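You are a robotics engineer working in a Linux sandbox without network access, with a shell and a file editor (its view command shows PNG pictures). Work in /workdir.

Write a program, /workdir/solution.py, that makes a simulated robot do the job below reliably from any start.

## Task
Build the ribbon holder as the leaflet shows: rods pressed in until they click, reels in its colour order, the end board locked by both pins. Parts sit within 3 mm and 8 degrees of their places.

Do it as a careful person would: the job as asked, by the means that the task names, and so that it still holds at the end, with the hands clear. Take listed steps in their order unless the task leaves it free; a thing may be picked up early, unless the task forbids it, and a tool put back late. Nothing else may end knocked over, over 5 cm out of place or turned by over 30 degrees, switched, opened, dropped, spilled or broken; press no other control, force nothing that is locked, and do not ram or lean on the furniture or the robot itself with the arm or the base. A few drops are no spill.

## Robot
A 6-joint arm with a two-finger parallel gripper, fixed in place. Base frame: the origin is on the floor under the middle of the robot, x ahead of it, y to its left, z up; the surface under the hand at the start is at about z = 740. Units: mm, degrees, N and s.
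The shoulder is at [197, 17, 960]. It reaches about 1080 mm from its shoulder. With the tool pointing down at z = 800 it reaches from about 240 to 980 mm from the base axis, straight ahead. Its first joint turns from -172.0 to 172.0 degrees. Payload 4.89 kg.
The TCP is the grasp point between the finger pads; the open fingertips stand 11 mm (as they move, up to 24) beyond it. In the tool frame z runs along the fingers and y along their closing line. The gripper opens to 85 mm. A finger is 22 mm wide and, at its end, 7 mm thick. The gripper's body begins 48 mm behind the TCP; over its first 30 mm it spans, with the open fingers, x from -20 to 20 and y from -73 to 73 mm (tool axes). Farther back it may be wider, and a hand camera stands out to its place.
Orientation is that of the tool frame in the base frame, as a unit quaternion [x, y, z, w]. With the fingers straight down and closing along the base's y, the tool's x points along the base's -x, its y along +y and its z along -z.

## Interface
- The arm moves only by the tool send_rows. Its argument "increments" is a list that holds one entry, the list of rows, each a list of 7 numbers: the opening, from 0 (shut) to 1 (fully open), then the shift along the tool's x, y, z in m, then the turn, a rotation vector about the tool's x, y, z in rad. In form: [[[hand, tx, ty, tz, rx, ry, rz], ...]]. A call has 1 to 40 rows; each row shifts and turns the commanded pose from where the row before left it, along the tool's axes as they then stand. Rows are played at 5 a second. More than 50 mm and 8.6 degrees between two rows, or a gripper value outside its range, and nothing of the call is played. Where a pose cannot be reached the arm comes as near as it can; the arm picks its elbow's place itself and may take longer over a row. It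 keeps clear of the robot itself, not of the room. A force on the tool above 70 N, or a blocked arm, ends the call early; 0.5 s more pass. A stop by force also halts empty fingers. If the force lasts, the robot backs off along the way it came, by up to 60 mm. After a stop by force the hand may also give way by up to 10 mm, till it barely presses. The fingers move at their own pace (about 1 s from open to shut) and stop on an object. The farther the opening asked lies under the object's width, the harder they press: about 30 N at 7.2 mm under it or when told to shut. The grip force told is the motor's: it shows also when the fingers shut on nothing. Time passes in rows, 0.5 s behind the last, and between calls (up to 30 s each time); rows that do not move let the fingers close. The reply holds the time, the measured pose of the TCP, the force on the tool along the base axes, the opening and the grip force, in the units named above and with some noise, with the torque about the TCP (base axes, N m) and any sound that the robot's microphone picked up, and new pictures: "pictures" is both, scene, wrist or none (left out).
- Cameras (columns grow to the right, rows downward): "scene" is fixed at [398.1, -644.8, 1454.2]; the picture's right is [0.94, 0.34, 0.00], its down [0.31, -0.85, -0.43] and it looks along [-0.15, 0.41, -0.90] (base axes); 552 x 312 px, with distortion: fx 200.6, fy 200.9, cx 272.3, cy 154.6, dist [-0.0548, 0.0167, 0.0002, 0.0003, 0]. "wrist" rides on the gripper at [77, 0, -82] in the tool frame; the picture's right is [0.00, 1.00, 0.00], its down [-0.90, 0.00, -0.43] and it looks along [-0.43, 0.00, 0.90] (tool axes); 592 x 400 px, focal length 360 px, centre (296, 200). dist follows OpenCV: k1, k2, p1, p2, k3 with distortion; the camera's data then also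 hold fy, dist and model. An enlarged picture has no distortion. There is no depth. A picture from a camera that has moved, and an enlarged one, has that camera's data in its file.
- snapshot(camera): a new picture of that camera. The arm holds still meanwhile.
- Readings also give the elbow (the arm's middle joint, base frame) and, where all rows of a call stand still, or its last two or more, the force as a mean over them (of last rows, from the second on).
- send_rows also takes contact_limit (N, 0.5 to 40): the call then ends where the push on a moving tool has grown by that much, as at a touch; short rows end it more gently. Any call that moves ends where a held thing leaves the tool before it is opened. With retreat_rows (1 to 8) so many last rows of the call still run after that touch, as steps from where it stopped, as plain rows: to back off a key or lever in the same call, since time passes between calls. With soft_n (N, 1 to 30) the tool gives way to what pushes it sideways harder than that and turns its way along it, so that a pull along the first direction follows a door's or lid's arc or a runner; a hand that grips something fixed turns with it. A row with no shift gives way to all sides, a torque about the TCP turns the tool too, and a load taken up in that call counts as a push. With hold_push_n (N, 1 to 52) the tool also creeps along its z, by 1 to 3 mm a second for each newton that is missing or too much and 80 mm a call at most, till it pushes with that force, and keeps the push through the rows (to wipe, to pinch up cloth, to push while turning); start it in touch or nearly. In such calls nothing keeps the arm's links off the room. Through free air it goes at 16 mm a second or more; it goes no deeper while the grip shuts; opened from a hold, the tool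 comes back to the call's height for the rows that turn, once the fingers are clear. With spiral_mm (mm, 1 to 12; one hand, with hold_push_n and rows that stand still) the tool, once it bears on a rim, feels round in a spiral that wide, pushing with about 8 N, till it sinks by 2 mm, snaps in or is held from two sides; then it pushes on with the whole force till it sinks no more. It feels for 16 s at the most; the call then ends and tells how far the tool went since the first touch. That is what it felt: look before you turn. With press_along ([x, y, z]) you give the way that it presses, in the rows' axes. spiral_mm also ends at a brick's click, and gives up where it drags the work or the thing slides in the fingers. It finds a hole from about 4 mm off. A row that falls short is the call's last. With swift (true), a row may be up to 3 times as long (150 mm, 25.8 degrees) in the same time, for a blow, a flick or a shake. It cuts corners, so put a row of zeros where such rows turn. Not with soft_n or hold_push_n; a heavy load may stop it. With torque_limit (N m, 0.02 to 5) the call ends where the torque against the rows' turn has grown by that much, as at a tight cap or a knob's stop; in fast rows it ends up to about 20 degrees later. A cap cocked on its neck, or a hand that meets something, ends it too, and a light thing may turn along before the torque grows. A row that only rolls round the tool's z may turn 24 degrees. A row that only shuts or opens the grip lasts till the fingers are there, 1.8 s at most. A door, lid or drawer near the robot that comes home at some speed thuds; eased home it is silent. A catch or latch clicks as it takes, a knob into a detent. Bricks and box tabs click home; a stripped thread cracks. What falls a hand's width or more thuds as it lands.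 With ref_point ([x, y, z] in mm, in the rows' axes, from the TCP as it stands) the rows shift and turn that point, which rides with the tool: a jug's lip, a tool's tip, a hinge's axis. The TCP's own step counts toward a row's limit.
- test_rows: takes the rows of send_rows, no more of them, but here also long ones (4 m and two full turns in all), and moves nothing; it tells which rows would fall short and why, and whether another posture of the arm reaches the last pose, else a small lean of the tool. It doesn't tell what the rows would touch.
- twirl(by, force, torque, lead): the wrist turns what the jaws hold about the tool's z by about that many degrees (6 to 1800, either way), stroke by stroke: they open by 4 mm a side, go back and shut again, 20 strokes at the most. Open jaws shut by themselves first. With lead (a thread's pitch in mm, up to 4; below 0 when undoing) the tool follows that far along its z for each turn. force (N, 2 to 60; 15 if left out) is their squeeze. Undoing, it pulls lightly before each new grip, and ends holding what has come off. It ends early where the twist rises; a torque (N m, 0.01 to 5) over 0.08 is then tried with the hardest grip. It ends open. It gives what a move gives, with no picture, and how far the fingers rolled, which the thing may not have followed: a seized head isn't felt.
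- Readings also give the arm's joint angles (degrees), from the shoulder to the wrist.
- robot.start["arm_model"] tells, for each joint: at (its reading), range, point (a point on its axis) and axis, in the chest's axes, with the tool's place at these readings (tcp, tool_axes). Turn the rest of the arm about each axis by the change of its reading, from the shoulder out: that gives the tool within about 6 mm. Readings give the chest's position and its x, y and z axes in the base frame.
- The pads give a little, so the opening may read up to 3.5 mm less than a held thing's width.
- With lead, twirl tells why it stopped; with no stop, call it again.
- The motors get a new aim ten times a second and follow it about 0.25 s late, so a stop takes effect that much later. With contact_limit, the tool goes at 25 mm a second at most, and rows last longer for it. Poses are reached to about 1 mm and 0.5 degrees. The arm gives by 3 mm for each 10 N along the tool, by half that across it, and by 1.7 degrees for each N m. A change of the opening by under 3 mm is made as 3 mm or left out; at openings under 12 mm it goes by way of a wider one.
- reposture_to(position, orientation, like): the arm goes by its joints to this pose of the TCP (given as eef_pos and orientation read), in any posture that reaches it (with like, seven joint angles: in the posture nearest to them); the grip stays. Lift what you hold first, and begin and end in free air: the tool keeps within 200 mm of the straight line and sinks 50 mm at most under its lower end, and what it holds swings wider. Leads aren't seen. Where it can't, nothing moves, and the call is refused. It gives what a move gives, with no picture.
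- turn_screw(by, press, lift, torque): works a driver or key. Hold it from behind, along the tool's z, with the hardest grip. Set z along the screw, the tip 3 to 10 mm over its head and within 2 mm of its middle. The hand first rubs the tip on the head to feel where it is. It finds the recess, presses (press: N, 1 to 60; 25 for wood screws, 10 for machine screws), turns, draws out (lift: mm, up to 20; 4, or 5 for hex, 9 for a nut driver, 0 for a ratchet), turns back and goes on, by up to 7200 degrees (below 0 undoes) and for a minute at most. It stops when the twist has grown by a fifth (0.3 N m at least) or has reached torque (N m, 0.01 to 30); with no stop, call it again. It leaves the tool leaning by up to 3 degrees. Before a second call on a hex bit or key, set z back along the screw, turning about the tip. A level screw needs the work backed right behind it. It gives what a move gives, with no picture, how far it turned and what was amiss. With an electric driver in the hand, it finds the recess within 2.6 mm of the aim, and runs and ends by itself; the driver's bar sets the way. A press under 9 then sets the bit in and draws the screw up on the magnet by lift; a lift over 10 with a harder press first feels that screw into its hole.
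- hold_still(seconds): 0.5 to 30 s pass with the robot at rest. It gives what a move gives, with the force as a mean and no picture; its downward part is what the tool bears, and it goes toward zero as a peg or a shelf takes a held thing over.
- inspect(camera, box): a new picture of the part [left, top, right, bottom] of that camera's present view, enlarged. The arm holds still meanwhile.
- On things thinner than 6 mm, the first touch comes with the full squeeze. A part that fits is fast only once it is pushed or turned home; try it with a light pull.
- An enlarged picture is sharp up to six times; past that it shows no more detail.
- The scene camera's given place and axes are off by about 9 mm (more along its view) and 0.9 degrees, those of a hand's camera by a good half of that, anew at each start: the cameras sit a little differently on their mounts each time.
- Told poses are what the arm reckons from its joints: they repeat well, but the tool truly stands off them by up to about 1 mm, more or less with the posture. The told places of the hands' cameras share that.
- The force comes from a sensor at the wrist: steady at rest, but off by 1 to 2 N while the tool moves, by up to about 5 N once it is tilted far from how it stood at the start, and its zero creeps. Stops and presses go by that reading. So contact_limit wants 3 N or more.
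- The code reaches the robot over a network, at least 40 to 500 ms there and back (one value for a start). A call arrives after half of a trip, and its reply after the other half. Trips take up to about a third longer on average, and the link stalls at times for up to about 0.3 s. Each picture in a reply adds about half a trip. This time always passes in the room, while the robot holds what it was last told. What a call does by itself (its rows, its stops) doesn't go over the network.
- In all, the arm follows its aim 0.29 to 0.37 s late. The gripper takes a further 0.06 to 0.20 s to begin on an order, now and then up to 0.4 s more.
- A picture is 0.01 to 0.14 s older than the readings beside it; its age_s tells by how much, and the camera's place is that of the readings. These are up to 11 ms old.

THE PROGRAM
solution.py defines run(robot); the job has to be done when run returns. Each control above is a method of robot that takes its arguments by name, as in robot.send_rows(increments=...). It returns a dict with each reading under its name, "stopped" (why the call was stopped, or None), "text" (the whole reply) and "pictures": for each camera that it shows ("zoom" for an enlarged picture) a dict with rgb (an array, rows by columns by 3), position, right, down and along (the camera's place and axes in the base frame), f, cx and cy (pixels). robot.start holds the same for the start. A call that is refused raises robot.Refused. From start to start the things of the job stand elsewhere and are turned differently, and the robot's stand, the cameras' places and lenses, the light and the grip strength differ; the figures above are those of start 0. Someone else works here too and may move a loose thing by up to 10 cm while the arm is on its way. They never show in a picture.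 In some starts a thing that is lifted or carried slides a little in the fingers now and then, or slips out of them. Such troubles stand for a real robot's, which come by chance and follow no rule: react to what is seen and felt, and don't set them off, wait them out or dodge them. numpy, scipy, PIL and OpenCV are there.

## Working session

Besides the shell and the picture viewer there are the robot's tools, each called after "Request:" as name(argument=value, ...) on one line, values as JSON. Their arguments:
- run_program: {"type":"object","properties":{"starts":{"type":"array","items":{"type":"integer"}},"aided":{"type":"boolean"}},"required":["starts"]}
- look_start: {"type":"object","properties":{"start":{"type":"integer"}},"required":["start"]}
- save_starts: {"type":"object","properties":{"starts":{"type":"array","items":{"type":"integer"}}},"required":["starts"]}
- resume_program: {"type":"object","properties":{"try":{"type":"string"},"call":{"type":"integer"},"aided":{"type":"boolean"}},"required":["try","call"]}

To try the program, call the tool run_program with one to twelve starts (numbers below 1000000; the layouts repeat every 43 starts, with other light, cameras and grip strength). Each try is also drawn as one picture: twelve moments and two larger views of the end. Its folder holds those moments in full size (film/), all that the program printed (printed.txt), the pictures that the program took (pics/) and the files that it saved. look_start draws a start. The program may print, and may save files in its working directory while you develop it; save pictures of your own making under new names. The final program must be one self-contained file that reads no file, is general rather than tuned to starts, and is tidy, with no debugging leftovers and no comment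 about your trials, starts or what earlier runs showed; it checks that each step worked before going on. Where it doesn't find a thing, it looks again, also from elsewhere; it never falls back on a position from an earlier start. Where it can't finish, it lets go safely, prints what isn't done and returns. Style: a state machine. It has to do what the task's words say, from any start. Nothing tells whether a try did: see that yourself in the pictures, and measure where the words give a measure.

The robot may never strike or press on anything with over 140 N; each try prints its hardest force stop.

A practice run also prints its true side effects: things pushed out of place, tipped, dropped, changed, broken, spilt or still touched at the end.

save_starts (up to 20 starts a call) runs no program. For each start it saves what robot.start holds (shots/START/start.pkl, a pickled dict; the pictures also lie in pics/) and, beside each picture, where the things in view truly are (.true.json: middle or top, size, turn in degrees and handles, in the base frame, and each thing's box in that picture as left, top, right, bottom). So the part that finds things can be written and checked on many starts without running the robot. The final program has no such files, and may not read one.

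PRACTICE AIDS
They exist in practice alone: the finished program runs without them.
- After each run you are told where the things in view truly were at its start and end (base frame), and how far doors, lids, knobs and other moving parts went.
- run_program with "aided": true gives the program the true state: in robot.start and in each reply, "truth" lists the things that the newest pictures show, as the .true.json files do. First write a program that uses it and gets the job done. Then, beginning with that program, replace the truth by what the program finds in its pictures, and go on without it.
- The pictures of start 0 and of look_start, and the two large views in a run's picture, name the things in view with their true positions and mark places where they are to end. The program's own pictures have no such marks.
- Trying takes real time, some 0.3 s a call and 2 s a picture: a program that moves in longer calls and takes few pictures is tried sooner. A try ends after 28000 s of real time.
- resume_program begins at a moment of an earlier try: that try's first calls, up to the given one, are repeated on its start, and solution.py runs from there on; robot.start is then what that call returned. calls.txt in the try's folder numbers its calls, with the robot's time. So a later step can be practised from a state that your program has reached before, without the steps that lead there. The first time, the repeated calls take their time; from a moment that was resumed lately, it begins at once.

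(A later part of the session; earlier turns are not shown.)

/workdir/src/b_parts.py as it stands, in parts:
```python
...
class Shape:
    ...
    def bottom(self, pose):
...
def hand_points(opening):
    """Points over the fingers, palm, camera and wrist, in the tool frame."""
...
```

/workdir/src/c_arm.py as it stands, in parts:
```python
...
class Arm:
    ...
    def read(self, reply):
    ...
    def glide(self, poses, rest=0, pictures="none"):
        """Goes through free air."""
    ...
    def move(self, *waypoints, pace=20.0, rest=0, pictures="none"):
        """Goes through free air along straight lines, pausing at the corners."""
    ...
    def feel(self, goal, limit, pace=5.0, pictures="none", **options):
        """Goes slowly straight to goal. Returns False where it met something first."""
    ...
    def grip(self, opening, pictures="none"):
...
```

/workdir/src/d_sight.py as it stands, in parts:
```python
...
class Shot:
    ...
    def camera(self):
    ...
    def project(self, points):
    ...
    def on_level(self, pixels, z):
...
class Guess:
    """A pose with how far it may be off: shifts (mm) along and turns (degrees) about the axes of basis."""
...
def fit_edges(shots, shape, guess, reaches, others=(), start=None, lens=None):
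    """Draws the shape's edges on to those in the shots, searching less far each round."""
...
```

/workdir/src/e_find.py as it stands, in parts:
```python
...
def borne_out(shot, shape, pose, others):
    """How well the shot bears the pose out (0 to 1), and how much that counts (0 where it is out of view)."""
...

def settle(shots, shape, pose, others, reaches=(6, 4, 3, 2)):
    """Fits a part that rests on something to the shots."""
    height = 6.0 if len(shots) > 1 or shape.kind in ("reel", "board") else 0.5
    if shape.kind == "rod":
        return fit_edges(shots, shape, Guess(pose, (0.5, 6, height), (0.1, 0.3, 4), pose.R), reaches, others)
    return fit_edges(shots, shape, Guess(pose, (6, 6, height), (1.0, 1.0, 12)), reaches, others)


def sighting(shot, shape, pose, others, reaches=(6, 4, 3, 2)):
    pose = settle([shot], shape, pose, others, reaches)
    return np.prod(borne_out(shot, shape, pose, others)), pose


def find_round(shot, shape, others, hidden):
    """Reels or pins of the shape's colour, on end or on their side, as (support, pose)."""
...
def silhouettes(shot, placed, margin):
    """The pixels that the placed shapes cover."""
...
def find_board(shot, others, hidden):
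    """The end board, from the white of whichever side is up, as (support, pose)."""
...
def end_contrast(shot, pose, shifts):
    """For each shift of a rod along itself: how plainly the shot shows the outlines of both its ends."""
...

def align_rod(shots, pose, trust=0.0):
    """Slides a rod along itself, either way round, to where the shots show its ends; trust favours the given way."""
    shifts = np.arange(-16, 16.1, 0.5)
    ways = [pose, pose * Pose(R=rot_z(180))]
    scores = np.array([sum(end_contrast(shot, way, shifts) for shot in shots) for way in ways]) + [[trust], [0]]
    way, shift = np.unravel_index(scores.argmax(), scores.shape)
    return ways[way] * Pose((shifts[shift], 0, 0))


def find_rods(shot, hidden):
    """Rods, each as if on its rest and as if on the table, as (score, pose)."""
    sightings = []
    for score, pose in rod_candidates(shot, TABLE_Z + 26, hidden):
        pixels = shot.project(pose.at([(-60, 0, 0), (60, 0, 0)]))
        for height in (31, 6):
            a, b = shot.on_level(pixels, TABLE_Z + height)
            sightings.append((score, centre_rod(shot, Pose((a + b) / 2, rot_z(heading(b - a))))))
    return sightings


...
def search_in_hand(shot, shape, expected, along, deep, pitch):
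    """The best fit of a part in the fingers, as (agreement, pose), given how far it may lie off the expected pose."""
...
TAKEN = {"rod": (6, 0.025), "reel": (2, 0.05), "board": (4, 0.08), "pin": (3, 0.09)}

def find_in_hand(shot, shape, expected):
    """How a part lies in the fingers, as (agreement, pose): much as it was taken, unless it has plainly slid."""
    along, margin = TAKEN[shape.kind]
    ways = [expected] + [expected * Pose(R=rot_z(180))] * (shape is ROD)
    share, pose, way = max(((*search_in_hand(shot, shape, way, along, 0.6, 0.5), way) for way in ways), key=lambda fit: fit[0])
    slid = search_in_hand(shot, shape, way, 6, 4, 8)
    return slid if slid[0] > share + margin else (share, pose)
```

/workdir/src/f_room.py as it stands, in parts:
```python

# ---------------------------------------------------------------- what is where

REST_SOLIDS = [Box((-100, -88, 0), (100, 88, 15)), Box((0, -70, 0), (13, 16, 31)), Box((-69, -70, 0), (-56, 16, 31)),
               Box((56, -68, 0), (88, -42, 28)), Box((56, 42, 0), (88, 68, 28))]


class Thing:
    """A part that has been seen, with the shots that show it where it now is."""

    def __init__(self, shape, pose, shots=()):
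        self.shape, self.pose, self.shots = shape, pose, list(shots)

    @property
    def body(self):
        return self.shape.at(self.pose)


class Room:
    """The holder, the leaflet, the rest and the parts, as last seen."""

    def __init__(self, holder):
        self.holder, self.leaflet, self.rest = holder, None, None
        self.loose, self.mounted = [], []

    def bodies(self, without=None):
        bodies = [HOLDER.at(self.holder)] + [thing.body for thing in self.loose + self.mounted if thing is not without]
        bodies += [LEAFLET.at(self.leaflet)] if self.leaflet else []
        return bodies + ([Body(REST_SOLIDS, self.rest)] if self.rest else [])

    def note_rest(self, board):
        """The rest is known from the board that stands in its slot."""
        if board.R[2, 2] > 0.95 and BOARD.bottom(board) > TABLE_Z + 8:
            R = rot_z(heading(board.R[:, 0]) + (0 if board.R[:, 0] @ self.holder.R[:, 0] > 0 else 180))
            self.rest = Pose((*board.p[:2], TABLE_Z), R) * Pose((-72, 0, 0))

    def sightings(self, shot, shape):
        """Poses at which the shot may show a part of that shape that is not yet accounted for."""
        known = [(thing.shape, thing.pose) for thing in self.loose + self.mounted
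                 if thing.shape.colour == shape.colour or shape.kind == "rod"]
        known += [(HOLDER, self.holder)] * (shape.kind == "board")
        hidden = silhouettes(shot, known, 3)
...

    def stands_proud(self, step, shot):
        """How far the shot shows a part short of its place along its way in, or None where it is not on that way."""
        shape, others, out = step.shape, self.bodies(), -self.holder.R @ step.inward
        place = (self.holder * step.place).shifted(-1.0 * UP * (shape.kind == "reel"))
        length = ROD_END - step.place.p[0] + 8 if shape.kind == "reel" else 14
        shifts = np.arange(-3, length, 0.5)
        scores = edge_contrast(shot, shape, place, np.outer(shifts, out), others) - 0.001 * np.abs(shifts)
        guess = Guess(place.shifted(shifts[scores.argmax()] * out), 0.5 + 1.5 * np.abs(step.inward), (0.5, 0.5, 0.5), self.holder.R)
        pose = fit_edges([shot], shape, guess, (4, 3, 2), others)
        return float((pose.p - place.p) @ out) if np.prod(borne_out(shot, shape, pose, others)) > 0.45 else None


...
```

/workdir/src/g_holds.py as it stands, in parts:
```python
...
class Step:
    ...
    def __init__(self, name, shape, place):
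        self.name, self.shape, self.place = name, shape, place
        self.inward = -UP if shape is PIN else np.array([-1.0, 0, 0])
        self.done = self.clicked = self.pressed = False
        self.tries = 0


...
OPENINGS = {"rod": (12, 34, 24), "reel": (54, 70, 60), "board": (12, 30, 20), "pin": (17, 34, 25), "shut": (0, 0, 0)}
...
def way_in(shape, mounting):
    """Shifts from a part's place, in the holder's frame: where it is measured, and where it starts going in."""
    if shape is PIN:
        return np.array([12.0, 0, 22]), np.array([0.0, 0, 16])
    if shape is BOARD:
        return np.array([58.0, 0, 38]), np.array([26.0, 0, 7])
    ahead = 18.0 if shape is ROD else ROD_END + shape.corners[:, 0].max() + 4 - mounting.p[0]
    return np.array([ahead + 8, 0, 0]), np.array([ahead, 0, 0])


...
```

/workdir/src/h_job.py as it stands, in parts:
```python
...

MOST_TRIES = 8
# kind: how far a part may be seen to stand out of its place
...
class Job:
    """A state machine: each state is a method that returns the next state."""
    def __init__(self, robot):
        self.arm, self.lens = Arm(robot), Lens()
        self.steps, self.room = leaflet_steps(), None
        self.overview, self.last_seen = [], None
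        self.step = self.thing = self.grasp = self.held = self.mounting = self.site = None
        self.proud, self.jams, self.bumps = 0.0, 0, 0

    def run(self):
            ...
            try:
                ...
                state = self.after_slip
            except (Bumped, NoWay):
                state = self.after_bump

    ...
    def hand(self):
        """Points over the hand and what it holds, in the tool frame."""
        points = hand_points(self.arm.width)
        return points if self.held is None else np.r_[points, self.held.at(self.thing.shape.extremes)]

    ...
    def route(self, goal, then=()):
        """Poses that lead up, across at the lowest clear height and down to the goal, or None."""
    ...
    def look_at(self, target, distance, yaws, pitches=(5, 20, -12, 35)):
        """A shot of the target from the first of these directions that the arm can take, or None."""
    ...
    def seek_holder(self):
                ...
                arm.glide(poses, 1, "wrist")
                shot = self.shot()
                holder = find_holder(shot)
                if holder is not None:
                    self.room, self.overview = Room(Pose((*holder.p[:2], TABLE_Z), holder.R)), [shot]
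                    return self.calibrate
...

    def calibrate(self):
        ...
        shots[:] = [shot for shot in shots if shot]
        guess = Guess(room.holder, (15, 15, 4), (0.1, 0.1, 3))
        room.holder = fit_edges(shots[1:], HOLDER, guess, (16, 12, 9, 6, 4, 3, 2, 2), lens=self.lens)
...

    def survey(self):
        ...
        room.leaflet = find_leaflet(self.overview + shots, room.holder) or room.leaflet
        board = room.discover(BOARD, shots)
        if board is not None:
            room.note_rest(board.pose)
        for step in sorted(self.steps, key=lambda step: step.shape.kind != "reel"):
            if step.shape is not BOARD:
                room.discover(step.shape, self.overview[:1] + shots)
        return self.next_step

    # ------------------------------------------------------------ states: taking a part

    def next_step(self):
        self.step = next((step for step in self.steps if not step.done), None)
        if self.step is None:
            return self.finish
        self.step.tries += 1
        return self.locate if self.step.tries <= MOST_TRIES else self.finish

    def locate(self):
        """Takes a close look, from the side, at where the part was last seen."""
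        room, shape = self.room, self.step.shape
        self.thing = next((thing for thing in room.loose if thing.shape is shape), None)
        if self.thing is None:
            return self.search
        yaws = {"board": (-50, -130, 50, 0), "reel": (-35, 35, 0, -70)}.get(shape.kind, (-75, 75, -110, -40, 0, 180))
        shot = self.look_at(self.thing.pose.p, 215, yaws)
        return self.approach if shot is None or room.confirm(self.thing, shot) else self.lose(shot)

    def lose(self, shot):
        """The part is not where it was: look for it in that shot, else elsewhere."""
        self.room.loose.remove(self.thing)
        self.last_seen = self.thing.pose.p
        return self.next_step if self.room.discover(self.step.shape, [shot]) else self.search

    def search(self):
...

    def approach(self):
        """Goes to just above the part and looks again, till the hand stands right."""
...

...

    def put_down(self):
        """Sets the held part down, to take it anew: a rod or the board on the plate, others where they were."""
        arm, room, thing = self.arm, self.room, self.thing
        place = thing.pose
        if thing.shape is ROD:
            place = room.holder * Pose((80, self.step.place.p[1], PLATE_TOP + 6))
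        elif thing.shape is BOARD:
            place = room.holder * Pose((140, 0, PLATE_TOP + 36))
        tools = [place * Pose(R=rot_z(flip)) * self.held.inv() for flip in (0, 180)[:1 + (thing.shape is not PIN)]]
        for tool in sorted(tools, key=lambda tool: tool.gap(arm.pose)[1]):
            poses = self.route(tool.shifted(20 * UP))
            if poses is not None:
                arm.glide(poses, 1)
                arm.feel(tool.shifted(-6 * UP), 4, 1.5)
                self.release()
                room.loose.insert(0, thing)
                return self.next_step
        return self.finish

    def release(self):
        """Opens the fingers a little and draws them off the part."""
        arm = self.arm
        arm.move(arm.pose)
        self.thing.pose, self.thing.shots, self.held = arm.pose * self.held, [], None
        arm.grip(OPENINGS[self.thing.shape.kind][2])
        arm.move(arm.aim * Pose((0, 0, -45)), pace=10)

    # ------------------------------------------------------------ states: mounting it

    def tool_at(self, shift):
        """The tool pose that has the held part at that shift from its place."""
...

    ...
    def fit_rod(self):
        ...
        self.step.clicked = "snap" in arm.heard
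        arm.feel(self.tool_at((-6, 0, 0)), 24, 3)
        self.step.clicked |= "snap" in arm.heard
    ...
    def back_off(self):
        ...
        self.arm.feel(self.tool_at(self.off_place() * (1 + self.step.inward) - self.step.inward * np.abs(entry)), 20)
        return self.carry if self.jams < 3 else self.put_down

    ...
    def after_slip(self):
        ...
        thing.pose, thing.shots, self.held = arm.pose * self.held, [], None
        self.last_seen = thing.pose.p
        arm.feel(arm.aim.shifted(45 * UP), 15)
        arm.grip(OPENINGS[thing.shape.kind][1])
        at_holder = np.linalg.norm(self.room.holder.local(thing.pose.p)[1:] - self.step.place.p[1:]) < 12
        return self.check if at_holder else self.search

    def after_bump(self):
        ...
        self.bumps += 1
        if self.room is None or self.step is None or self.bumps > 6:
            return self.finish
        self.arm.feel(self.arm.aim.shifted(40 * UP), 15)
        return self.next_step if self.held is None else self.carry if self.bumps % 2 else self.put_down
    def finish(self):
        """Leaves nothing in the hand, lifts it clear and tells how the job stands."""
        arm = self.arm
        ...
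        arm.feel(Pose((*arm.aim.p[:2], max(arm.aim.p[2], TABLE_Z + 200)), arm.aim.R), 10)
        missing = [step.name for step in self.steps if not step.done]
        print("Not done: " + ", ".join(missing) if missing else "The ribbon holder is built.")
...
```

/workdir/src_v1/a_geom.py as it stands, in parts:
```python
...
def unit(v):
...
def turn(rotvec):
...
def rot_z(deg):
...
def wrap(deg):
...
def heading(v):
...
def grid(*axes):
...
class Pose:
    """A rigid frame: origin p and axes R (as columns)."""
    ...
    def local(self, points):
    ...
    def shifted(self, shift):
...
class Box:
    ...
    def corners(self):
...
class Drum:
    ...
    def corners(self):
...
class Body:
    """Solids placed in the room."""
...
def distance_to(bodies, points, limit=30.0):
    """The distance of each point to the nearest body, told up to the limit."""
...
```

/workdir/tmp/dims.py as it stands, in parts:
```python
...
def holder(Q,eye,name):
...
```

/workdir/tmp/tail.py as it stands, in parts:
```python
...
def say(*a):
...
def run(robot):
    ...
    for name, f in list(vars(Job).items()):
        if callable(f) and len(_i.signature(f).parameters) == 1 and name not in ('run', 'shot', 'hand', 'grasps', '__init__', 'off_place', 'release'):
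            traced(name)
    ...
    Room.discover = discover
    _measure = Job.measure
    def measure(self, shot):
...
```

```bash
cd /workdir && python3 - <<'E'
p='src/e_find.py'; s=open(p).read()
a=s.index('def find_in_hand(')
s=s[:a]+'''def find_in_hand(shot, shape, expected):
    """How a part lies in the fingers, as (agreement, pose): much as it was taken, unless it has plainly slid."""
    along, margin = TAKEN[shape.kind]
    fits = []
    for way in [expected] + [expected * Pose(R=rot_z(180))] * (shape is ROD):
        share, slid = search_in_hand(shot, shape, way, 6, 4, 8)
        fits += [search_in_hand(shot, shape, way, along, 0.6, 0.5), (share - margin, slid)]
    return max(fits, key=lambda fit: fit[0])
'''
old=s[s.index('def settle('):s.index('def sighting(')]
s=s.replace(old,'''def levelled(shape, pose):
    """The pose of a resting part with its axes set level or plumb."""
    R = pose.R
    for k in range(1 + (shape is BOARD)):
        level = UP * np.sign(R[2, k]) if abs(R[2, k]) > 0.7 else unit(R[:, k] * (1, 1, 0))
        R = turn(np.cross(R[:, k], level)) @ R
    return Pose(pose.p, R)


def settle(shots, shape, pose, others, reaches=(6, 4, 3, 2), height=None):
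    """Fits a part that rests on something to the shots; height is how far it may rise or sink."""
    height = height or (6.0 if len(shots) > 1 or shape.kind in ("reel", "board") else 0.5)
    pose = levelled(shape, pose)
    if shape is ROD:
        guess = Guess(pose, (0.5, 6, height), (0.1, 0.2, 4), rot_z(heading(pose.R[:, 0])))
    else:
        guess = Guess(pose, (6, 6, height), (0.3, 0.3, 12))
    return fit_edges(shots, shape, guess, reaches, others)


''')
old=s[s.index('def align_rod('):s.index('def find_rods(')]
s=s.replace(old,'''def align_rod(shots, pose, trust):
    """Slides a rod along itself, either way round, to where the shots show its ends; trust favours the given pose."""
    shifts = np.arange(-16, 16.1, 0.5)
    ways = [pose, pose * Pose(R=rot_z(180))]
    scores = np.array([sum(end_contrast(shot, way, shifts) for shot in shots) for way in ways])
    scores[0] += trust * (1 + np.exp(-0.5 * (shifts / 4) ** 2))
    way, shift = np.unravel_index(scores.argmax(), scores.shape)
    return ways[way] * Pose((shifts[shift], 0, 0))


''')
open(p,'w').write(s)

p='src/f_room.py'; s=open(p).read()
a=s.index('    def stands_proud(')
s='''

# ---------------------------------------------------------------- what is where

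# The rest's frame: x points to the slot in which the board stands; the rods lie in grooves, their pegs the other way.
REST_SOLIDS = [Box((-100, -88, 0), (100, 88, 15)), Box((0, -70, 0), (13, 16, 31)), Box((-69, -70, 0), (-56, 16, 31)),
               Box((56, -68, 0), (88, -42, 28)), Box((56, 42, 0), (88, 68, 28))]
REST_SLOT = Pose((72, 0, 0))
REST_GROOVES = [Pose((-26.5, y, 31), rot_z(-1.5)) for y in (-2, -54)]

# kind: how high over the table its lowest point may be: on the table, in its seat, on a plate
LEVELS = {"rod": (0, 25, 14.5), "reel": (0, 9, 14.5), "board": (0, 15, 14), "pin": (0, 5, 14.5)}
# kind: the share of its outline that a picture has to bear out
PROOF = {"rod": 0.66, "reel": 0.45, "board": 0.45, "pin": 0.45}


class Thing:
    """A part that has been seen, with the shots that show it where it now is."""

    def __init__(self, shape, pose, shots=(), trust=0.0):
        self.shape, self.pose, self.shots, self.trust = shape, pose, list(shots), trust

    @property
    def body(self):
        return self.shape.at(self.pose)


class Room:
    """The holder, the leaflet, the rest and the parts, as last seen."""

    def __init__(self, holder):
        self.holder, self.leaflet, self.rest = holder, None, None
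        self.loose, self.mounted, self.cradle = [], [], []

    def bodies(self, without=None):
        bodies = [HOLDER.at(self.holder)] + [thing.body for thing in self.loose + self.mounted if thing is not without]
        bodies += [LEAFLET.at(self.leaflet)] if self.leaflet else []
        return bodies + ([Body(REST_SOLIDS, self.rest)] if self.rest else [])

    def note_rest(self, board, shots):
        """The rest is known from the board in its slot; adds the rods that the shots show in its grooves."""
        if board.R[2, 2] < 0.95 or BOARD.bottom(board) < TABLE_Z + 8:
            return
        R = rot_z(heading(board.R[:, 0]) + (0 if board.R[:, 0] @ self.holder.R[:, 0] > 0 else 180))
        self.rest = Pose((*board.p[:2], TABLE_Z), R) * REST_SLOT.inv()
        for groove in REST_GROOVES:
            others = self.bodies()
            pose = settle(shots, ROD, self.rest * groove, others, (8, 6, 4, 3, 2), 1.0)
            showing = [shot for shot in shots if np.prod(borne_out(shot, ROD, pose, others)) > 0.55]
            if showing:
                self.loose.append(Thing(ROD, pose, showing, trust=2.0))

    def sightings(self, shot, shape):
        """Poses at which the shot may show a part of that shape that is not yet accounted for."""
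        known = [(thing.shape, thing.pose) for thing in self.loose + self.mounted
                 if thing.shape.colour == shape.colour or shape.kind == "rod"]
        known += [(HOLDER, self.holder)] * (shape.kind == "board")
        hidden = silhouettes(shot, known, 3)
        printed = silhouettes(shot, [(LEAFLET, self.leaflet)] if self.leaflet else [], 2)
        if shape.kind == "rod":
            found = find_rods(shot, hidden | printed)
        elif shape.kind == "board":
            found = find_board(shot, self.bodies(), hidden | printed)
        else:
            found = find_round(shot, shape, self.bodies(), hidden | printed)
        return [pose for share, pose in sorted(found, key=lambda item: -item[0]) if share > 0.45]

    def has_room(self, shape, pose):
        """Whether a part can lie there. The slats of the reels' cradle look like rods, so it is ruled out for them."""
        if shape is ROD and any(ROD.at(pose).distance(point) < 50 for point in self.cradle):
            return False
        taken = [HOLDER.at(self.holder)] + [thing.body for thing in self.loose + self.mounted]
        core = pose.at(np.outer(np.linspace(-0.8, 0.8, 7), (shape.corners[:, 0].max(), 0, 0)))
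        return -5 < shape.bottom(pose) - TABLE_Z < 90 and distance_to(taken, core).min() > 0

    def discover(self, shape, shots):
        """Adds the part of that shape that the shots bear out best, if there is one, to the loose ones."""
        others, best, best_score = self.bodies(), None, 0.05 if shape is ROD else 0.15
        candidates = [(shot, pose) for shot in shots for pose in self.sightings(shot, shape)]
        tried = []
        for first, pose in sorted(candidates, key=lambda item: np.linalg.norm(item[0].camera.p - item[1].p)):
            if any(np.linalg.norm(pose.p - other.p) < 7 and abs(pose.R[:, 0] @ other.R[:, 0]) > 0.95 for other in tried):
                continue
            showing = [shot for shot in shots if borne_out(shot, shape, pose, others)[1] > 0]
            pose = settle(showing or [first], shape, pose, others, (8, 6, 4, 3, 2))
            tried.append(pose)
            verdicts = [borne_out(shot, shape, pose, others) for shot in showing]
            score = sum((share - PROOF[shape.kind]) * weight for share, weight in verdicts)
            score -= 0.1 * len(verdicts) * (shape.kind == "pin" and pose.R[2, 0] < 0.7)
            if score > best_score and self.has_room(shape, pose):
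                best_score = score
                best = Thing(shape, pose, [shot for shot, (share, _) in zip(showing, verdicts) if share > 0.5])
        if best is not None:
            self.loose.append(best)
        return best

    def grounded(self, shape, pose, shot):
        """The pose moved along the shot's line of sight to the height of what the part rests on, if one is near."""
        levels = np.array(LEVELS[shape.kind], float)
        if shape is PIN and self.rest:
            on_rest = REST_SOLIDS[0].distance(self.rest.local(pose.p) * (1, 1, 0)) <= 0
            levels = np.delete(levels, 0 if on_rest else 1)
        rises = TABLE_Z + levels - shape.bottom(levelled(shape, pose))
        rise = rises[np.abs(rises).argmin()]
        return Pose(shot.on_level(shot.project(pose.p), pose.p[2] + rise), pose.R) if abs(rise) < 5.5 else pose

    def confirm(self, thing, shot):
        """Refines a part's pose with a new shot. Returns False where the shot does not show it there."""
        shape, others = thing.shape, self.bodies(thing)
        shots = sorted(thing.shots, key=lambda old: np.linalg.norm(old.camera.p - thing.pose.p))[:3] + [shot]
        pose = settle(shots, shape, thing.pose, others, (10, 6, 4, 3, 2))
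        pose = settle([shot], shape, self.grounded(shape, pose, shot), others, (5, 3, 2), 0.2)
        if shape is ROD:
            pose = align_rod(shots, pose, thing.trust)
        if np.prod(borne_out(shot, shape, pose, others)) < max(PROOF[shape.kind] - 0.1 * thing.trust, 0.5):
            return False
        thing.pose, thing.shots = pose, [old for old in shots if borne_out(old, shape, pose, others)[0] > 0.4]
        return True

    def refresh(self, thing, shot):
        """The part as a new shot shows it, found anew if it has moved; None if it is gone."""
        if self.confirm(thing, shot):
            return thing
        self.loose.remove(thing)
        return self.discover(thing.shape, [shot])

'''+s[a:]
open(p,'w').write(s)

p='src/g_holds.py'; s=open(p).read()
s=s.replace("np.array([58.0, 0, 38])","np.array([68.0, 0, 38])")
s=s.replace("        self.tries = 0\n","        self.tries, self.views = 0, []\n")
open(p,'w').write(s)

p='src/h_job.py'; s=open(p).read()
s=s.replace("MOST_TRIES = 8","MOST_TRIES = 12")
s=s.replace("points = hand_points(self.arm.width)","points = hand_points(max(self.arm.width, self.arm.opening))")
s=s.replace('''            except (Bumped, NoWay):
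''','''            except (Bumped, NoWay, self.arm.robot.Refused):
''')
old=s[s.index('        board = room.discover(BOARD, shots)'):s.index('    # ------------------------------------------------------------ states: taking a part')]
s=s.replace(old,'''        for step in sorted(self.steps, key=lambda step: step.shape.kind != "reel"):
            if step.shape is not ROD:
                room.discover(step.shape, self.overview[:1] + shots)
        room.cradle = [thing.pose.p for thing in room.loose if thing.shape.kind == "reel"]
        return self.study_rest

    def study_rest(self):
        """Takes two close looks at the board and the rest in which it stands."""
        room, shots = self.room, []
        board = next((thing for thing in room.loose if thing.shape is BOARD), None)
        for yaws, back in (((-40, 0, 40), 40), ((-95, -125, 75, -65), 70)):
            if board is not None:
                shot = self.look_at(board.pose.p - back * room.holder.R[:, 0], 260, yaws)
                if shot is not None:
                    board, shots = room.refresh(board, shot), shots + [shot]
        if board is not None and shots:
            room.note_rest(board.pose, shots)
        return self.next_step

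''')
old=s[s.index('        return self.approach if shot is None or room.confirm'):s.index('    def approach(')]
s=s.replace(old,'''        return self.approach if shot is None or self.still_there(shot) else self.next_step

    def still_there(self, shot):
        """Whether the shot shows the present part where it was. If not, that is where a search will begin."""
        if self.room.refresh(self.thing, shot) is self.thing:
            return True
        self.search_from(self.thing.pose.p)
        return False

    def search_from(self, point):
        """Puts views of that spot, from three sides, first among those in which the present part is sought."""
        spot = np.array([*point[:2], TABLE_Z + 20])
        self.step.views[:0] = [(spot, 320, yaw) for yaw in (-20, -100, 60)]

    def search(self):
        """Goes through the views that are left; once there are none, through views of the whole table."""
        room, step, shots = self.room, self.step, []
        if not step.views:
            likely = np.array([-200 if step.shape.kind == "reel" else 330, -20, 20])
            spots = sorted(grid((-380, -170, 40, 250, 460), (-150, 110), [20]), key=lambda spot: np.linalg.norm(spot - likely))
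            step.views = [(room.holder.at(spot), 340, (0, -90)[step.sweeps % 2]) for spot in [likely] + spots]
            step.sweeps += 1
        while step.views and step.sweeps <= 2:
            spot, distance, yaw = step.views.pop(0)
            shot = self.look_at(spot, distance, yaw + np.array([0, -40, 40, -90, 90, 180]))
            shots = shots[-1:] + [shot] * (shot is not None)
            if shot is not None and room.discover(step.shape, shots):
                return self.next_step
        return self.search if step.sweeps < 2 else self.finish

''')
s=s.replace('''            shot = self.shot()
            if not self.room.confirm(thing, shot):
                return self.lose(shot)
''','''            if not self.still_there(self.shot()):
                break
''')
old=s[s.index('    def put_down('):s.index('    # ------------------------------------------------------------ states: mounting it')]
s=s.replace(old,'''    def put_down(self):
        """Sets the held part down, to take it anew: the board on the plate, others where they were."""
        arm, room, thing = self.arm, self.room, self.thing
        place = room.holder * Pose((140, 0, PLATE_TOP + 36)) if thing.shape is BOARD else thing.pose
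        places = [place * Pose(R=rot_z(flip)) for flip in (0, 180)[:1 + (thing.shape is not PIN)]]
        for place in sorted(places, key=lambda place: (place * self.held.inv()).gap(arm.pose)[1] if thing.shape is BOARD
                            else (place * self.held.inv()).gap(thing.pose * self.grasp)[1]):
            tool = place * self.held.inv()
            poses = self.route(tool.shifted(24 * UP))
            if poses is not None:
                arm.glide(poses, 1)
                arm.feel(tool.shifted(-6 * UP), 4, 1.5)
                self.release(0.5)
                thing.pose, thing.trust = place, 2.0
                room.loose.insert(0, thing)
                return self.next_step
        return self.finish

    def release(self, lift=0.0):
        """Takes the load off the held part, opens the fingers a little and draws them away."""
        arm = self.arm
        arm.move(arm.pose.shifted(lift * UP))
        self.thing.pose, self.thing.shots, self.held = arm.pose * self.held, [], None
        arm.grip(OPENINGS[self.thing.shape.kind][2])
        arm.move(arm.aim * Pose((0, 0, -45)), pace=10)

''')
s=s.replace("arm.feel(self.tool_at((-6, 0, 0)), 24, 3)","arm.feel(self.tool_at((-9, 0, 0)), 24, 3)")
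s=s.replace("return self.carry if self.jams < 3 else self.put_down","return self.carry if self.jams < 3 and self.step.shape is not ROD else self.put_down")
s=s.replace('''            self.last_seen = self.thing.pose.p
            return self.search
''','''            self.search_from(self.thing.pose.p)
            return self.next_step
''')
s=s.replace('''        self.last_seen = thing.pose.p
''','')
s=s.replace('''        return self.check if at_holder else self.search
''','''        self.search_from(thing.pose.p)
        return self.check if at_holder else self.next_step
''')
s=s.replace("self.overview, self.last_seen = [], None","self.overview = []")
s=s.replace('''        if self.room is None or self.step is None or self.bumps > 6:
            return self.finish
''','''        if self.room is None or self.step is None or self.bumps > 6:
            return self.finish if self.bumps < 10 else self.report
''')
s=s.replace('''        """Leaves nothing in the hand, lifts it clear and tells how the job stands."""''','''        """Leaves nothing in the hand and lifts it clear."""''')
s=s.replace('''        missing = [step.name''','''        return self.report

    def report(self):
        missing = [step.name''')
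s=s.replace('''            self.release()
        arm.feel(Pose((*arm.aim.p[:2], max''','''            self.release(0.5)
        arm.feel(Pose((*arm.aim.p[:2], max''')
open(p,'w').write(s)
p='src/g_holds.py'; s=open(p).read()
s=s.replace("self.tries, self.views = 0, []","self.tries, self.sweeps, self.views = 0, 0, []")
open(p,'w').write(s)
p='tmp/tail.py'; s=open(p).read()
s=s.replace("'off_place', 'release')","'off_place', 'release', 'search_from', 'still_there')")
s=s.replace('''    _measure = Job.measure''','''    _nr = Room.note_rest
    def nr(self, board, shots):
        _nr(self, board, shots)
        say('     rest', self.rest and (self.holder.local(self.rest.p), round(wrap(heading(self.rest.R[:, 0]) - heading(self.holder.R[:, 0])))), [(self.rest.local(t.pose.p), len(t.shots)) for t in self.loose if t.shape is ROD])
    Room.note_rest = nr
    _measure = Job.measure''')
open(p,'w').write(s)
E
sed -i 's/Guess(room.holder, (15, 15, 4), (0.1, 0.1, 3))/Guess(room.holder, (15, 15, 1), (0.1, 0.1, 3))/' src/h_job.py
./build.sh tmp/tail.py && python3 -m pyflakes solution.py 2>/dev/null | head; grep -n "last_seen\|lose(" src/*.py
```

```text
(no output)
```

Request:
run_program(starts=[0,6,9,10,11,12,13,14,15,16], aided=true)

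```text
start 0: the program ran to its end; ended at 437 s after 275 calls; force stops 0; side effects: none; picture: runs/021_start0/film.png
truly, at the start (base frame, mm): locking pin middle [241.0, -489.0, 761.0], turned -150.0 degrees; locking pin middle [248.0, -654.0, 761.0], turned -146.0 degrees; end board middle [-2.0, -504.0, 791.0], turned 178.0 degrees; red ribbon reel middle [672.0, -581.0, 776.0], turned 63.0 degrees; yellow ribbon reel middle [605.0, -464.0, 776.0], turned 63.0 degrees; green ribbon reel middle [729.0, -601.0, 776.0], turned 63.0 degrees; blue ribbon reel middle [673.0, -488.0, 776.0], turned 63.0 degrees; purple ribbon reel middle [557.0, -541.0, 776.0], turned 63.0 degrees; orange ribbon reel middle [741.0, -512.0, 776.0], turned 63.0 degrees; pink ribbon reel middle [616.0, -562.0, 776.0], turned 63.0 degrees; holder rod middle [98.0, -453.0, 771.0], turned -4.0 degrees; holder rod middle [96.0, -505.0, 771.0], turned -4.0 degrees; rod rest middle [70.0, -506.0, 755.0], turned 178.0 degrees; ribbon holder leaflet middle [289.0, -874.0, 873.0], turned 179.0 degrees
truly, at the end (base frame, mm): locking pin middle [322.0, -513.0, 764.0], turned -132.0 degrees; locking pin middle [322.0, -637.0, 764.0], turned -136.0 degrees; end board middle [338.0, -576.0, 790.0], turned -180.0 degrees; red ribbon reel middle [434.0, -537.0, 791.0], turned -90.0 degrees; yellow ribbon reel middle [409.0, -537.0, 791.0], turned -89.0 degrees; green ribbon reel middle [383.0, -537.0, 791.0], turned -89.0 degrees; blue ribbon reel middle [357.0, -537.0, 791.0], turned -88.0 degrees; purple ribbon reel middle [431.0, -613.0, 791.0], turned 90.0 degrees; orange ribbon reel middle [396.0, -613.0, 791.0], turned 87.0 degrees; pink ribbon reel middle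 [362.0, -613.0, 791.0], turned 87.0 degrees; holder rod middle [393.0, -537.0, 792.0], turned -88.0 degrees; holder rod middle [393.0, -613.0, 792.0], turned 87.0 degrees; rod rest middle [70.0, -506.0, 755.0], turned 178.0 degrees; ribbon holder leaflet middle [289.0, -874.0, 873.0], turned 179.0 degrees; reel cradle middle [658.0, -530.0, 748.0], turned 160.0 degrees
The ribbon holder is built.

start 6: the program ran to its end; ended at 517 s after 296 calls; force stops 0; side effects: none; picture: runs/021_start6/film.png
truly, at the start (base frame, mm): locking pin middle [610.0, -231.0, 761.0], turned -42.0 degrees; locking pin middle [592.0, -282.0, 761.0], turned -174.0 degrees; end board middle [461.0, -403.0, 791.0], turned -86.0 degrees; red ribbon reel middle [665.0, 314.0, 776.0], turned 175.0 degrees; yellow ribbon reel middle [582.0, 208.0, 776.0], turned 175.0 degrees; green ribbon reel middle [662.0, 374.0, 776.0], turned 175.0 degrees; blue ribbon reel middle [579.0, 280.0, 776.0], turned 175.0 degrees; purple ribbon reel middle [671.0, 192.0, 776.0], turned 175.0 degrees; orange ribbon reel middle [575.0, 352.0, 776.0], turned 175.0 degrees; pink ribbon reel middle [668.0, 255.0, 776.0], turned 175.0 degrees; holder rod middle [400.0, -308.0, 771.0], turned 92.0 degrees; holder rod middle [452.0, -304.0, 771.0], turned 92.0 degrees; ribbon holder leaflet middle [818.0, -90.0, 873.0], turned -96.0 degrees; reel cradle middle [623.0, 282.0, 748.0], turned -87.0 degrees
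truly, at the end (base frame, mm): locking pin middle [637.0, -78.0, 764.0], turned -42.0 degrees; locking pin middle [513.0, -78.0, 764.0], turned -165.0 degrees; end board middle [576.0, -61.0, 790.0], turned -90.0 degrees; red ribbon reel middle [537.0, 36.0, 791.0], turned 2.0 degrees; yellow ribbon reel middle [537.0, 10.0, 791.0], turned 1.0 degrees; green ribbon reel middle [537.0, -18.0, 791.0], turned 3.0 degrees; blue ribbon reel middle [537.0, -43.0, 791.0], turned 7.0 degrees; purple ribbon reel middle [613.0, 32.0, 791.0], turned 179.0 degrees; orange ribbon reel middle [613.0, -3.0, 791.0], turned 180.0 degrees; pink ribbon reel middle [613.0, -36.0, 791.0], turned 180.0 degrees; holder rod middle [537.0, -6.0, 792.0], turned 7.0 degrees; holder rod middle [613.0, -6.0, 792.0], turned 177.0 degrees; rod rest middle [456.0, -331.0, 755.0], turned -86.0 degrees; ribbon holder leaflet middle [818.0, -90.0, 873.0], turned -96.0 degrees; reel cradle middle [622.0, 282.0, 748.0], turned -87.0 degrees
The ribbon holder is built.

start 9: the program ran to its end; ended at 485 s after 280 calls; force stops 0; side effects: none; picture: runs/021_start9/film.png
truly, at the start (base frame, mm): locking pin middle [532.0, 326.0, 761.0], turned -174.0 degrees; locking pin middle [447.0, 92.0, 766.0], turned -97.0 degrees; end board middle [378.0, 16.0, 791.0], turned -97.0 degrees; red ribbon reel middle [393.0, 755.0, 776.0], turned -158.0 degrees; yellow ribbon reel middle [366.0, 623.0, 776.0], turned -158.0 degrees; green ribbon reel middle [363.0, 807.0, 776.0], turned -158.0 degrees; blue ribbon reel middle [331.0, 686.0, 776.0], turned -158.0 degrees; purple ribbon reel middle [452.0, 648.0, 776.0], turned -158.0 degrees; orange ribbon reel middle [295.0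, 748.0, 776.0], turned -158.0 degrees; pink ribbon reel middle [422.0, 703.0, 776.0], turned -158.0 degrees; holder rod middle [337.0, 121.0, 771.0], turned 81.0 degrees; holder rod middle [389.0, 114.0, 771.0], turned 81.0 degrees; ribbon holder leaflet middle [705.0, 412.0, 873.0], turned -91.0 degrees; rod rest middle [387.0, 88.0, 755.0], turned -97.0 degrees
truly, at the end (base frame, mm): locking pin middle [487.0, 372.0, 764.0], turned -177.0 degrees; locking pin middle [363.0, 372.0, 764.0], turned -97.0 degrees; end board middle [425.0, 387.0, 790.0], turned -90.0 degrees; red ribbon reel middle [387.0, 485.0, 791.0], turned 179.0 degrees; yellow ribbon reel middle [387.0, 459.0, 791.0], turned 0.0 degrees; green ribbon reel middle [386.0, 434.0, 791.0], turned 4.0 degrees; blue ribbon reel middle [386.0, 407.0, 791.0], turned 4.0 degrees; purple ribbon reel middle [463.0, 482.0, 791.0], turned 173.0 degrees; orange ribbon reel middle [463.0, 448.0, 791.0], turned 178.0 degrees; pink ribbon reel middle [463.0, 414.0, 791.0], turned 9.0 degrees; holder rod middle [387.0, 444.0, 792.0], turned 4.0 degrees; holder rod middle [463.0, 444.0, 792.0], turned 6.0 degrees; rod rest middle [387.0, 88.0, 755.0], turned -97.0 degrees; ribbon holder leaflet middle [705.0, 412.0, 873.0], turned -91.0 degrees; reel cradle middle [369.0, 707.0, 748.0], turned -61.0 degrees
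The ribbon holder is built.

start 10: the program ran to its end; ended at 171 s after 103 calls; force stops 0; side effects: none; picture: runs/021_start10/film.png
truly, at the start (base frame, mm): locking pin middle [552.0, -642.0, 761.0], turned -5.0 degrees; locking pin middle [287.0, -535.0, 766.0], turned -149.0 degrees; end board middle [185.0, -529.0, 791.0], turned -149.0 degrees; red ribbon reel middle [839.0, -477.0, 776.0], turned 82.0 degrees; yellow ribbon reel middle [738.0, -389.0, 776.0], turned 82.0 degrees; green ribbon reel middle [899.0, -478.0, 776.0], turned 82.0 degrees; blue ribbon reel middle [810.0, -389.0, 776.0], turned 82.0 degrees; purple ribbon reel middle [717.0, -476.0, 776.0], turned 82.0 degrees; orange ribbon reel middle [882.0, -390.0, 776.0], turned 82.0 degrees; pink ribbon reel middle [780.0, -477.0, 776.0], turned 82.0 degrees; holder rod middle [242.0, -432.0, 771.0], turned 30.0 degrees; holder rod middle [269.0, -477.0, 771.0], turned 30.0 degrees
truly, at the end (base frame, mm): locking pin middle [552.0, -642.0, 761.0], turned -5.0 degrees; locking pin middle [287.0, -536.0, 766.0], turned -149.0 degrees; end board middle [185.0, -529.0, 791.0], turned -149.0 degrees; red ribbon reel middle [839.0, -477.0, 776.0], turned 82.0 degrees; yellow ribbon reel middle [738.0, -389.0, 776.0], turned 82.0 degrees; green ribbon reel middle [899.0, -478.0, 776.0], turned 82.0 degrees; blue ribbon reel middle [810.0, -389.0, 776.0], turned 82.0 degrees; purple ribbon reel middle [717.0, -476.0, 776.0], turned 82.0 degrees; orange ribbon reel middle [882.0, -390.0, 776.0], turned 82.0 degrees; pink ribbon reel middle [780.0, -477.0, 776.0], turned 82.0 degrees; holder rod middle [593.0, -487.0, 792.0], turned -89.0 degrees; holder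 rod middle [593.0, -563.0, 792.0], turned 84.0 degrees; reel cradle middle [809.0, -433.0, 748.0], turned 180.0 degrees; ribbon holder leaflet middle [601.0, -849.0, 873.0], turned -178.0 degrees
Not done: purple reel, orange reel, pink reel, red reel, yellow reel, green reel, blue reel, end board, far pin, near pin

start 11: the program ran to its end; ended at 509 s after 264 calls; force stops 0; side effects: none; picture: runs/021_start11/film.png
truly, at the start (base frame, mm): locking pin middle [444.0, 456.0, 761.0], turned -3.0 degrees; locking pin middle [406.0, 251.0, 766.0], turned -125.0 degrees; end board middle [310.0, 216.0, 791.0], turned -125.0 degrees; red ribbon reel middle [417.0, 857.0, 776.0], turned 168.0 degrees; yellow ribbon reel middle [320.0, 763.0, 776.0], turned 168.0 degrees; blue ribbon reel middle [326.0, 835.0, 776.0], turned 168.0 degrees; purple ribbon reel middle [406.0, 736.0, 776.0], turned 168.0 degrees; orange ribbon reel middle [332.0, 907.0, 776.0], turned 168.0 degrees; pink ribbon reel middle [412.0, 798.0, 776.0], turned 168.0 degrees; holder rod middle [323.0, 328.0, 771.0], turned 53.0 degrees; holder rod middle [365.0, 298.0, 771.0], turned 53.0 degrees
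truly, at the end (base frame, mm): locking pin middle [487.0, 522.0, 764.0], turned -9.0 degrees; locking pin middle [363.0, 522.0, 764.0], turned -137.0 degrees; end board middle [425.0, 538.0, 790.0], turned -90.0 degrees; red ribbon reel middle [387.0, 634.0, 791.0], turned 168.0 degrees; yellow ribbon reel middle [387.0, 609.0, 791.0], turned 9.0 degrees; green ribbon reel middle [387.0, 583.0, 791.0], turned 166.0 degrees; blue ribbon reel middle [387.0, 557.0, 791.0], turned 3.0 degrees; purple ribbon reel middle [463.0, 631.0, 791.0], turned 179.0 degrees; orange ribbon reel middle [463.0, 597.0, 791.0], turned 179.0 degrees; pink ribbon reel middle [463.0, 563.0, 791.0], turned 180.0 degrees; holder rod middle [387.0, 593.0, 792.0], turned 171.0 degrees; holder rod middle [463.0, 593.0, 792.0], turned 129.0 degrees; rod rest middle [352.0, 275.0, 755.0], turned -125.0 degrees; ribbon holder leaflet middle [627.0, 665.0, 873.0], turned -94.0 degrees; reel cradle middle [370.0, 831.0, 748.0], turned -95.0 degrees
The ribbon holder is built.

start 12: the program ran to its end; ended at 468 s after 256 calls; force stops 0; side effects: none; picture: runs/021_start12/film.png
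truly, at the start (base frame, mm): locking pin middle [415.0, 226.0, 761.0], turned -113.0 degrees; locking pin middle [462.0, 12.0, 766.0], turned -116.0 degrees; end board middle [374.0, -38.0, 791.0], turned -116.0 degrees; red ribbon reel middle [391.0, 672.0, 776.0], turned 157.0 degrees; yellow ribbon reel middle [279.0, 598.0, 776.0], turned 157.0 degrees; green ribbon reel middle [407.0, 730.0, 776.0], turned 157.0 degrees; blue ribbon reel middle [298.0, 667.0, 776.0], turned 157.0 degrees; purple ribbon reel middle [358.0, 555.0, 776.0], turned 157.0 degrees; orange ribbon reel middle [318.0, 736.0, 776.0], turned 157.0 degrees; pink ribbon reel middle [375.0, 615.0, 776.0], turned 157.0 degrees; holder rod middle [368.0, 74.0, 771.0], turned 63.0 degrees; holder rod middle [415.0, 51.0, 771.0], turned 63.0 degrees; ribbon holder leaflet middle [677.0, 295.0, 873.0], turned -89.0 degrees; rod rest middle [405.0, 26.0, 755.0], turned -116.0 degrees
truly, at the end (base frame, mm): locking pin middle [487.0, 322.0, 764.0], turned -97.0 degrees; locking pin middle [363.0, 322.0, 764.0], turned -97.0 degrees; end board middle [426.0, 339.0, 790.0], turned 90.0 degrees; red ribbon reel middle [387.0, 434.0, 791.0], turned 174.0 degrees; yellow ribbon reel middle [387.0, 409.0, 791.0], turned 174.0 degrees; green ribbon reel middle [387.0, 382.0, 791.0], turned 175.0 degrees; blue ribbon reel middle [387.0, 357.0, 791.0], turned 173.0 degrees; purple ribbon reel middle [463.0, 431.0, 791.0], turned 180.0 degrees; orange ribbon reel middle [463.0, 397.0, 791.0], turned 174.0 degrees; pink ribbon reel middle [463.0, 363.0, 791.0], turned 176.0 degrees; holder rod middle [387.0, 393.0, 792.0], turned 174.0 degrees; holder rod middle [463.0, 393.0, 792.0], turned 173.0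 degrees; ribbon holder leaflet middle [677.0, 295.0, 873.0], turned -89.0 degrees; rod rest middle [405.0, 26.0, 755.0], turned -116.0 degrees; reel cradle middle [341.0, 655.0, 748.0], turned -106.0 degrees
The ribbon holder is built.

start 13: the program ran to its end; ended at 516 s after 256 calls; force stops 0; side effects: none; picture: runs/021_start13/film.png
truly, at the start (base frame, mm): locking pin middle [284.0, -561.0, 761.0], turned 67.0 degrees; locking pin middle [200.0, -444.0, 766.0], turned -150.0 degrees; end board middle [98.0, -436.0, 791.0], turned -150.0 degrees; red ribbon reel middle [729.0, -382.0, 776.0], turned 86.0 degrees; yellow ribbon reel middle [622.0, -300.0, 776.0], turned 86.0 degrees; green ribbon reel middle [789.0, -378.0, 776.0], turned 86.0 degrees; blue ribbon reel middle [694.0, -296.0, 776.0], turned 86.0 degrees; purple ribbon reel middle [607.0, -389.0, 776.0], turned 86.0 degrees; orange ribbon reel middle [765.0, -291.0, 776.0], turned 86.0 degrees; pink ribbon reel middle [670.0, -385.0, 776.0], turned 86.0 degrees; holder rod middle [157.0, -340.0, 771.0], turned 28.0 degrees; holder rod middle [182.0, -385.0, 771.0], turned 28.0 degrees; reel cradle middle [696.0, -340.0, 748.0], turned -176.0 degrees
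truly, at the end (base frame, mm): locking pin middle [372.0, -413.0, 764.0], turned 73.0 degrees; locking pin middle [372.0, -537.0, 764.0], turned -158.0 degrees; end board middle [390.0, -474.0, 790.0], turned 180.0 degrees; red ribbon reel middle [484.0, -437.0, 791.0], turned -90.0 degrees; yellow ribbon reel middle [459.0, -437.0, 791.0], turned -88.0 degrees; green ribbon reel middle [434.0, -437.0, 791.0], turned -89.0 degrees; blue ribbon reel middle [408.0, -437.0, 791.0], turned -88.0 degrees; purple ribbon reel middle [481.0, -513.0, 791.0], turned 89.0 degrees; orange ribbon reel middle [447.0, -513.0, 791.0], turned 89.0 degrees; pink ribbon reel middle [413.0, -513.0, 791.0], turned 89.0 degrees; holder rod middle [443.0, -437.0, 792.0], turned -88.0 degrees; holder rod middle [443.0, -513.0, 792.0], turned -86.0 degrees; rod rest middle [160.0, -400.0, 755.0], turned -150.0 degrees; ribbon holder leaflet middle [417.0, -698.0, 873.0], turned 180.0 degrees; reel cradle middle [696.0, -340.0, 748.0], turned -176.0 degrees
The ribbon holder is built.

start 14: the program ran to its end; ended at 474 s after 256 calls; force stops 0; side effects: none; picture: runs/021_start14/film.png
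truly, at the start (base frame, mm): locking pin middle [364.0, -678.0, 761.0], turned 65.0 degrees; locking pin middle [256.0, -767.0, 761.0], turned 92.0 degrees; end board middle [81.0, -592.0, 791.0], turned -138.0 degrees; red ribbon reel middle [681.0, -271.0, 776.0], turned 122.0 degrees; yellow ribbon reel middle [546.0, -267.0, 776.0], turned 122.0 degrees; green ribbon reel middle [727.0, -233.0, 776.0], turned 122.0 degrees; blue ribbon reel middle [602.0, -222.0, 776.0], turned 122.0 degrees; purple ribbon reel middle [587.0, -348.0, 776.0], turned 122.0 degrees; orange ribbon reel middle [658.0, -176.0, 776.0], turned 122.0 degrees; pink ribbon reel middle [635.0, -308.0, 776.0], turned 122.0 degrees; holder rod middle [118.0, -486.0, 771.0], turned 40.0 degrees; holder rod middle [153.0, -524.0, 771.0], turned 40.0 degrees
truly, at the end (base frame, mm): locking pin middle [395.0, -506.0, 764.0], turned 77.0 degrees; locking pin middle [308.0, -418.0, 764.0], turned 106.0 degrees; end board middle [363.0, -451.0, 790.0], turned -135.0 degrees; red ribbon reel middle [404.0, -355.0, 791.0], turned 124.0 degrees; yellow ribbon reel middle [386.0, -373.0, 791.0], turned 121.0 degrees; green ribbon reel middle [368.0, -391.0, 791.0], turned -43.0 degrees; blue ribbon reel middle [349.0, -410.0, 791.0], turned 100.0 degrees; purple ribbon reel middle [455.0, -412.0, 791.0], turned 128.0 degrees; orange ribbon reel middle [431.0, -436.0, 791.0], turned 134.0 degrees; pink ribbon reel middle [407.0, -460.0, 791.0], turned 134.0 degrees; holder rod middle [375.0, -384.0, 792.0], turned 125.0 degrees; holder rod middle [429.0, -438.0, 792.0], turned 126.0 degrees; rod rest middle [135.0, -543.0, 755.0], turned -138.0 degrees; ribbon holder leaflet middle [658.0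, -556.0, 873.0], turned -127.0 degrees; reel cradle middle [629.0, -255.0, 748.0], turned -141.0 degrees
The ribbon holder is built.

start 15: the program ran to its end; ended at 480 s after 308 calls; force stops 0; side effects: none; picture: runs/021_start15/film.png
truly, at the start (base frame, mm): locking pin middle [257.0, -508.0, 761.0], turned -46.0 degrees; locking pin middle [14.0, -664.0, 766.0], turned 156.0 degrees; end board middle [-39.0, -576.0, 791.0], turned 156.0 degrees; red ribbon reel middle [667.0, -555.0, 776.0], turned 90.0 degrees; yellow ribbon reel middle [554.0, -481.0, 776.0], turned 90.0 degrees; green ribbon reel middle [727.0, -547.0, 776.0], turned 90.0 degrees; blue ribbon reel middle [626.0, -472.0, 776.0], turned 90.0 degrees; purple ribbon reel middle [546.0, -571.0, 776.0], turned 90.0 degrees; orange ribbon reel middle [697.0, -462.0, 776.0], turned 90.0 degrees; pink ribbon reel middle [609.0, -563.0, 776.0], turned 90.0 degrees; holder rod middle [73.0, -567.0, 771.0], turned -25.0 degrees; holder rod middle [52.0, -615.0, 771.0], turned -25.0 degrees; rod rest middle [27.0, -606.0, 755.0], turned 156.0 degrees
truly, at the end (base frame, mm): locking pin middle [322.0, -637.0, 764.0], turned -59.0 degrees; locking pin middle [322.0, -513.0, 764.0], turned 136.0 degrees; end board middle [338.0, -576.0, 790.0], turned 180.0 degrees; red ribbon reel middle [434.0, -537.0, 791.0], turned -89.0 degrees; yellow ribbon reel middle [407.0, -537.0, 791.0], turned -85.0 degrees; green ribbon reel middle [382.0, -537.0, 791.0], turned -86.0 degrees; blue ribbon reel middle [357.0, -537.0, 791.0], turned -90.0 degrees; purple ribbon reel middle [431.0, -613.0, 791.0], turned 88.0 degrees; orange ribbon reel middle [397.0, -613.0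, 791.0], turned 75.0 degrees; pink ribbon reel middle [362.0, -613.0, 791.0], turned 84.0 degrees; holder rod middle [393.0, -537.0, 792.0], turned -86.0 degrees; holder rod middle [393.0, -613.0, 792.0], turned 79.0 degrees; rod rest middle [27.0, -606.0, 755.0], turned 156.0 degrees; ribbon holder leaflet middle [499.0, -820.0, 873.0], turned -164.0 degrees; reel cradle middle [632.0, -515.0, 748.0], turned -172.0 degrees
The ribbon holder is built.

start 16: the program ran to its end; ended at 577 s after 500 calls; force stops 0; side effects: none; picture: runs/021_start16/film.png
truly, at the start (base frame, mm): locking pin middle [266.0, -595.0, 761.0], turned 9.0 degrees; locking pin middle [30.0, -529.0, 761.0], turned -92.0 degrees; end board middle [93.0, -412.0, 791.0], turned -173.0 degrees; red ribbon reel middle [669.0, -544.0, 776.0], turned 60.0 degrees; yellow ribbon reel middle [609.0, -424.0, 776.0], turned 60.0 degrees; green ribbon reel middle [724.0, -568.0, 776.0], turned 60.0 degrees; blue ribbon reel middle [675.0, -452.0, 776.0], turned 60.0 degrees; purple ribbon reel middle [556.0, -497.0, 776.0], turned 60.0 degrees; orange ribbon reel middle [742.0, -480.0, 776.0], turned 60.0 degrees; pink ribbon reel middle [614.0, -522.0, 776.0], turned 60.0 degrees; holder rod middle [184.0, -346.0, 771.0], turned 5.0 degrees; holder rod middle [190.0, -398.0, 771.0], turned 5.0 degrees; rod rest middle [164.0, -403.0, 755.0], turned -173.0 degrees
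truly, at the end (base frame, mm): locking pin middle [322.0, -537.0, 764.0], turned 10.0 degrees; locking pin middle [322.0, -413.0, 764.0], turned -165.0 degrees; end board middle [338.0, -475.0, 790.0], turned 0.0 degrees; red ribbon reel middle [434.0, -437.0, 791.0], turned 84.0 degrees; yellow ribbon reel middle [409.0, -437.0, 791.0], turned -89.0 degrees; green ribbon reel middle [382.0, -437.0, 791.0], turned 86.0 degrees; blue ribbon reel middle [357.0, -437.0, 791.0], turned -81.0 degrees; purple ribbon reel middle [432.0, -513.0, 791.0], turned 90.0 degrees; orange ribbon reel middle [397.0, -513.0, 791.0], turned 85.0 degrees; pink ribbon reel middle [363.0, -513.0, 791.0], turned 84.0 degrees; holder rod middle [393.0, -437.0, 792.0], turned 85.0 degrees; holder rod middle [393.0, -513.0, 792.0], turned 84.0 degrees; rod rest middle [164.0, -403.0, 755.0], turned -173.0 degrees; ribbon holder leaflet middle [388.0, -762.0, 873.0], turned -175.0 degrees; reel cradle middle [658.0, -492.0, 748.0], turned 157.0 degrees
The ribbon holder is built.
```

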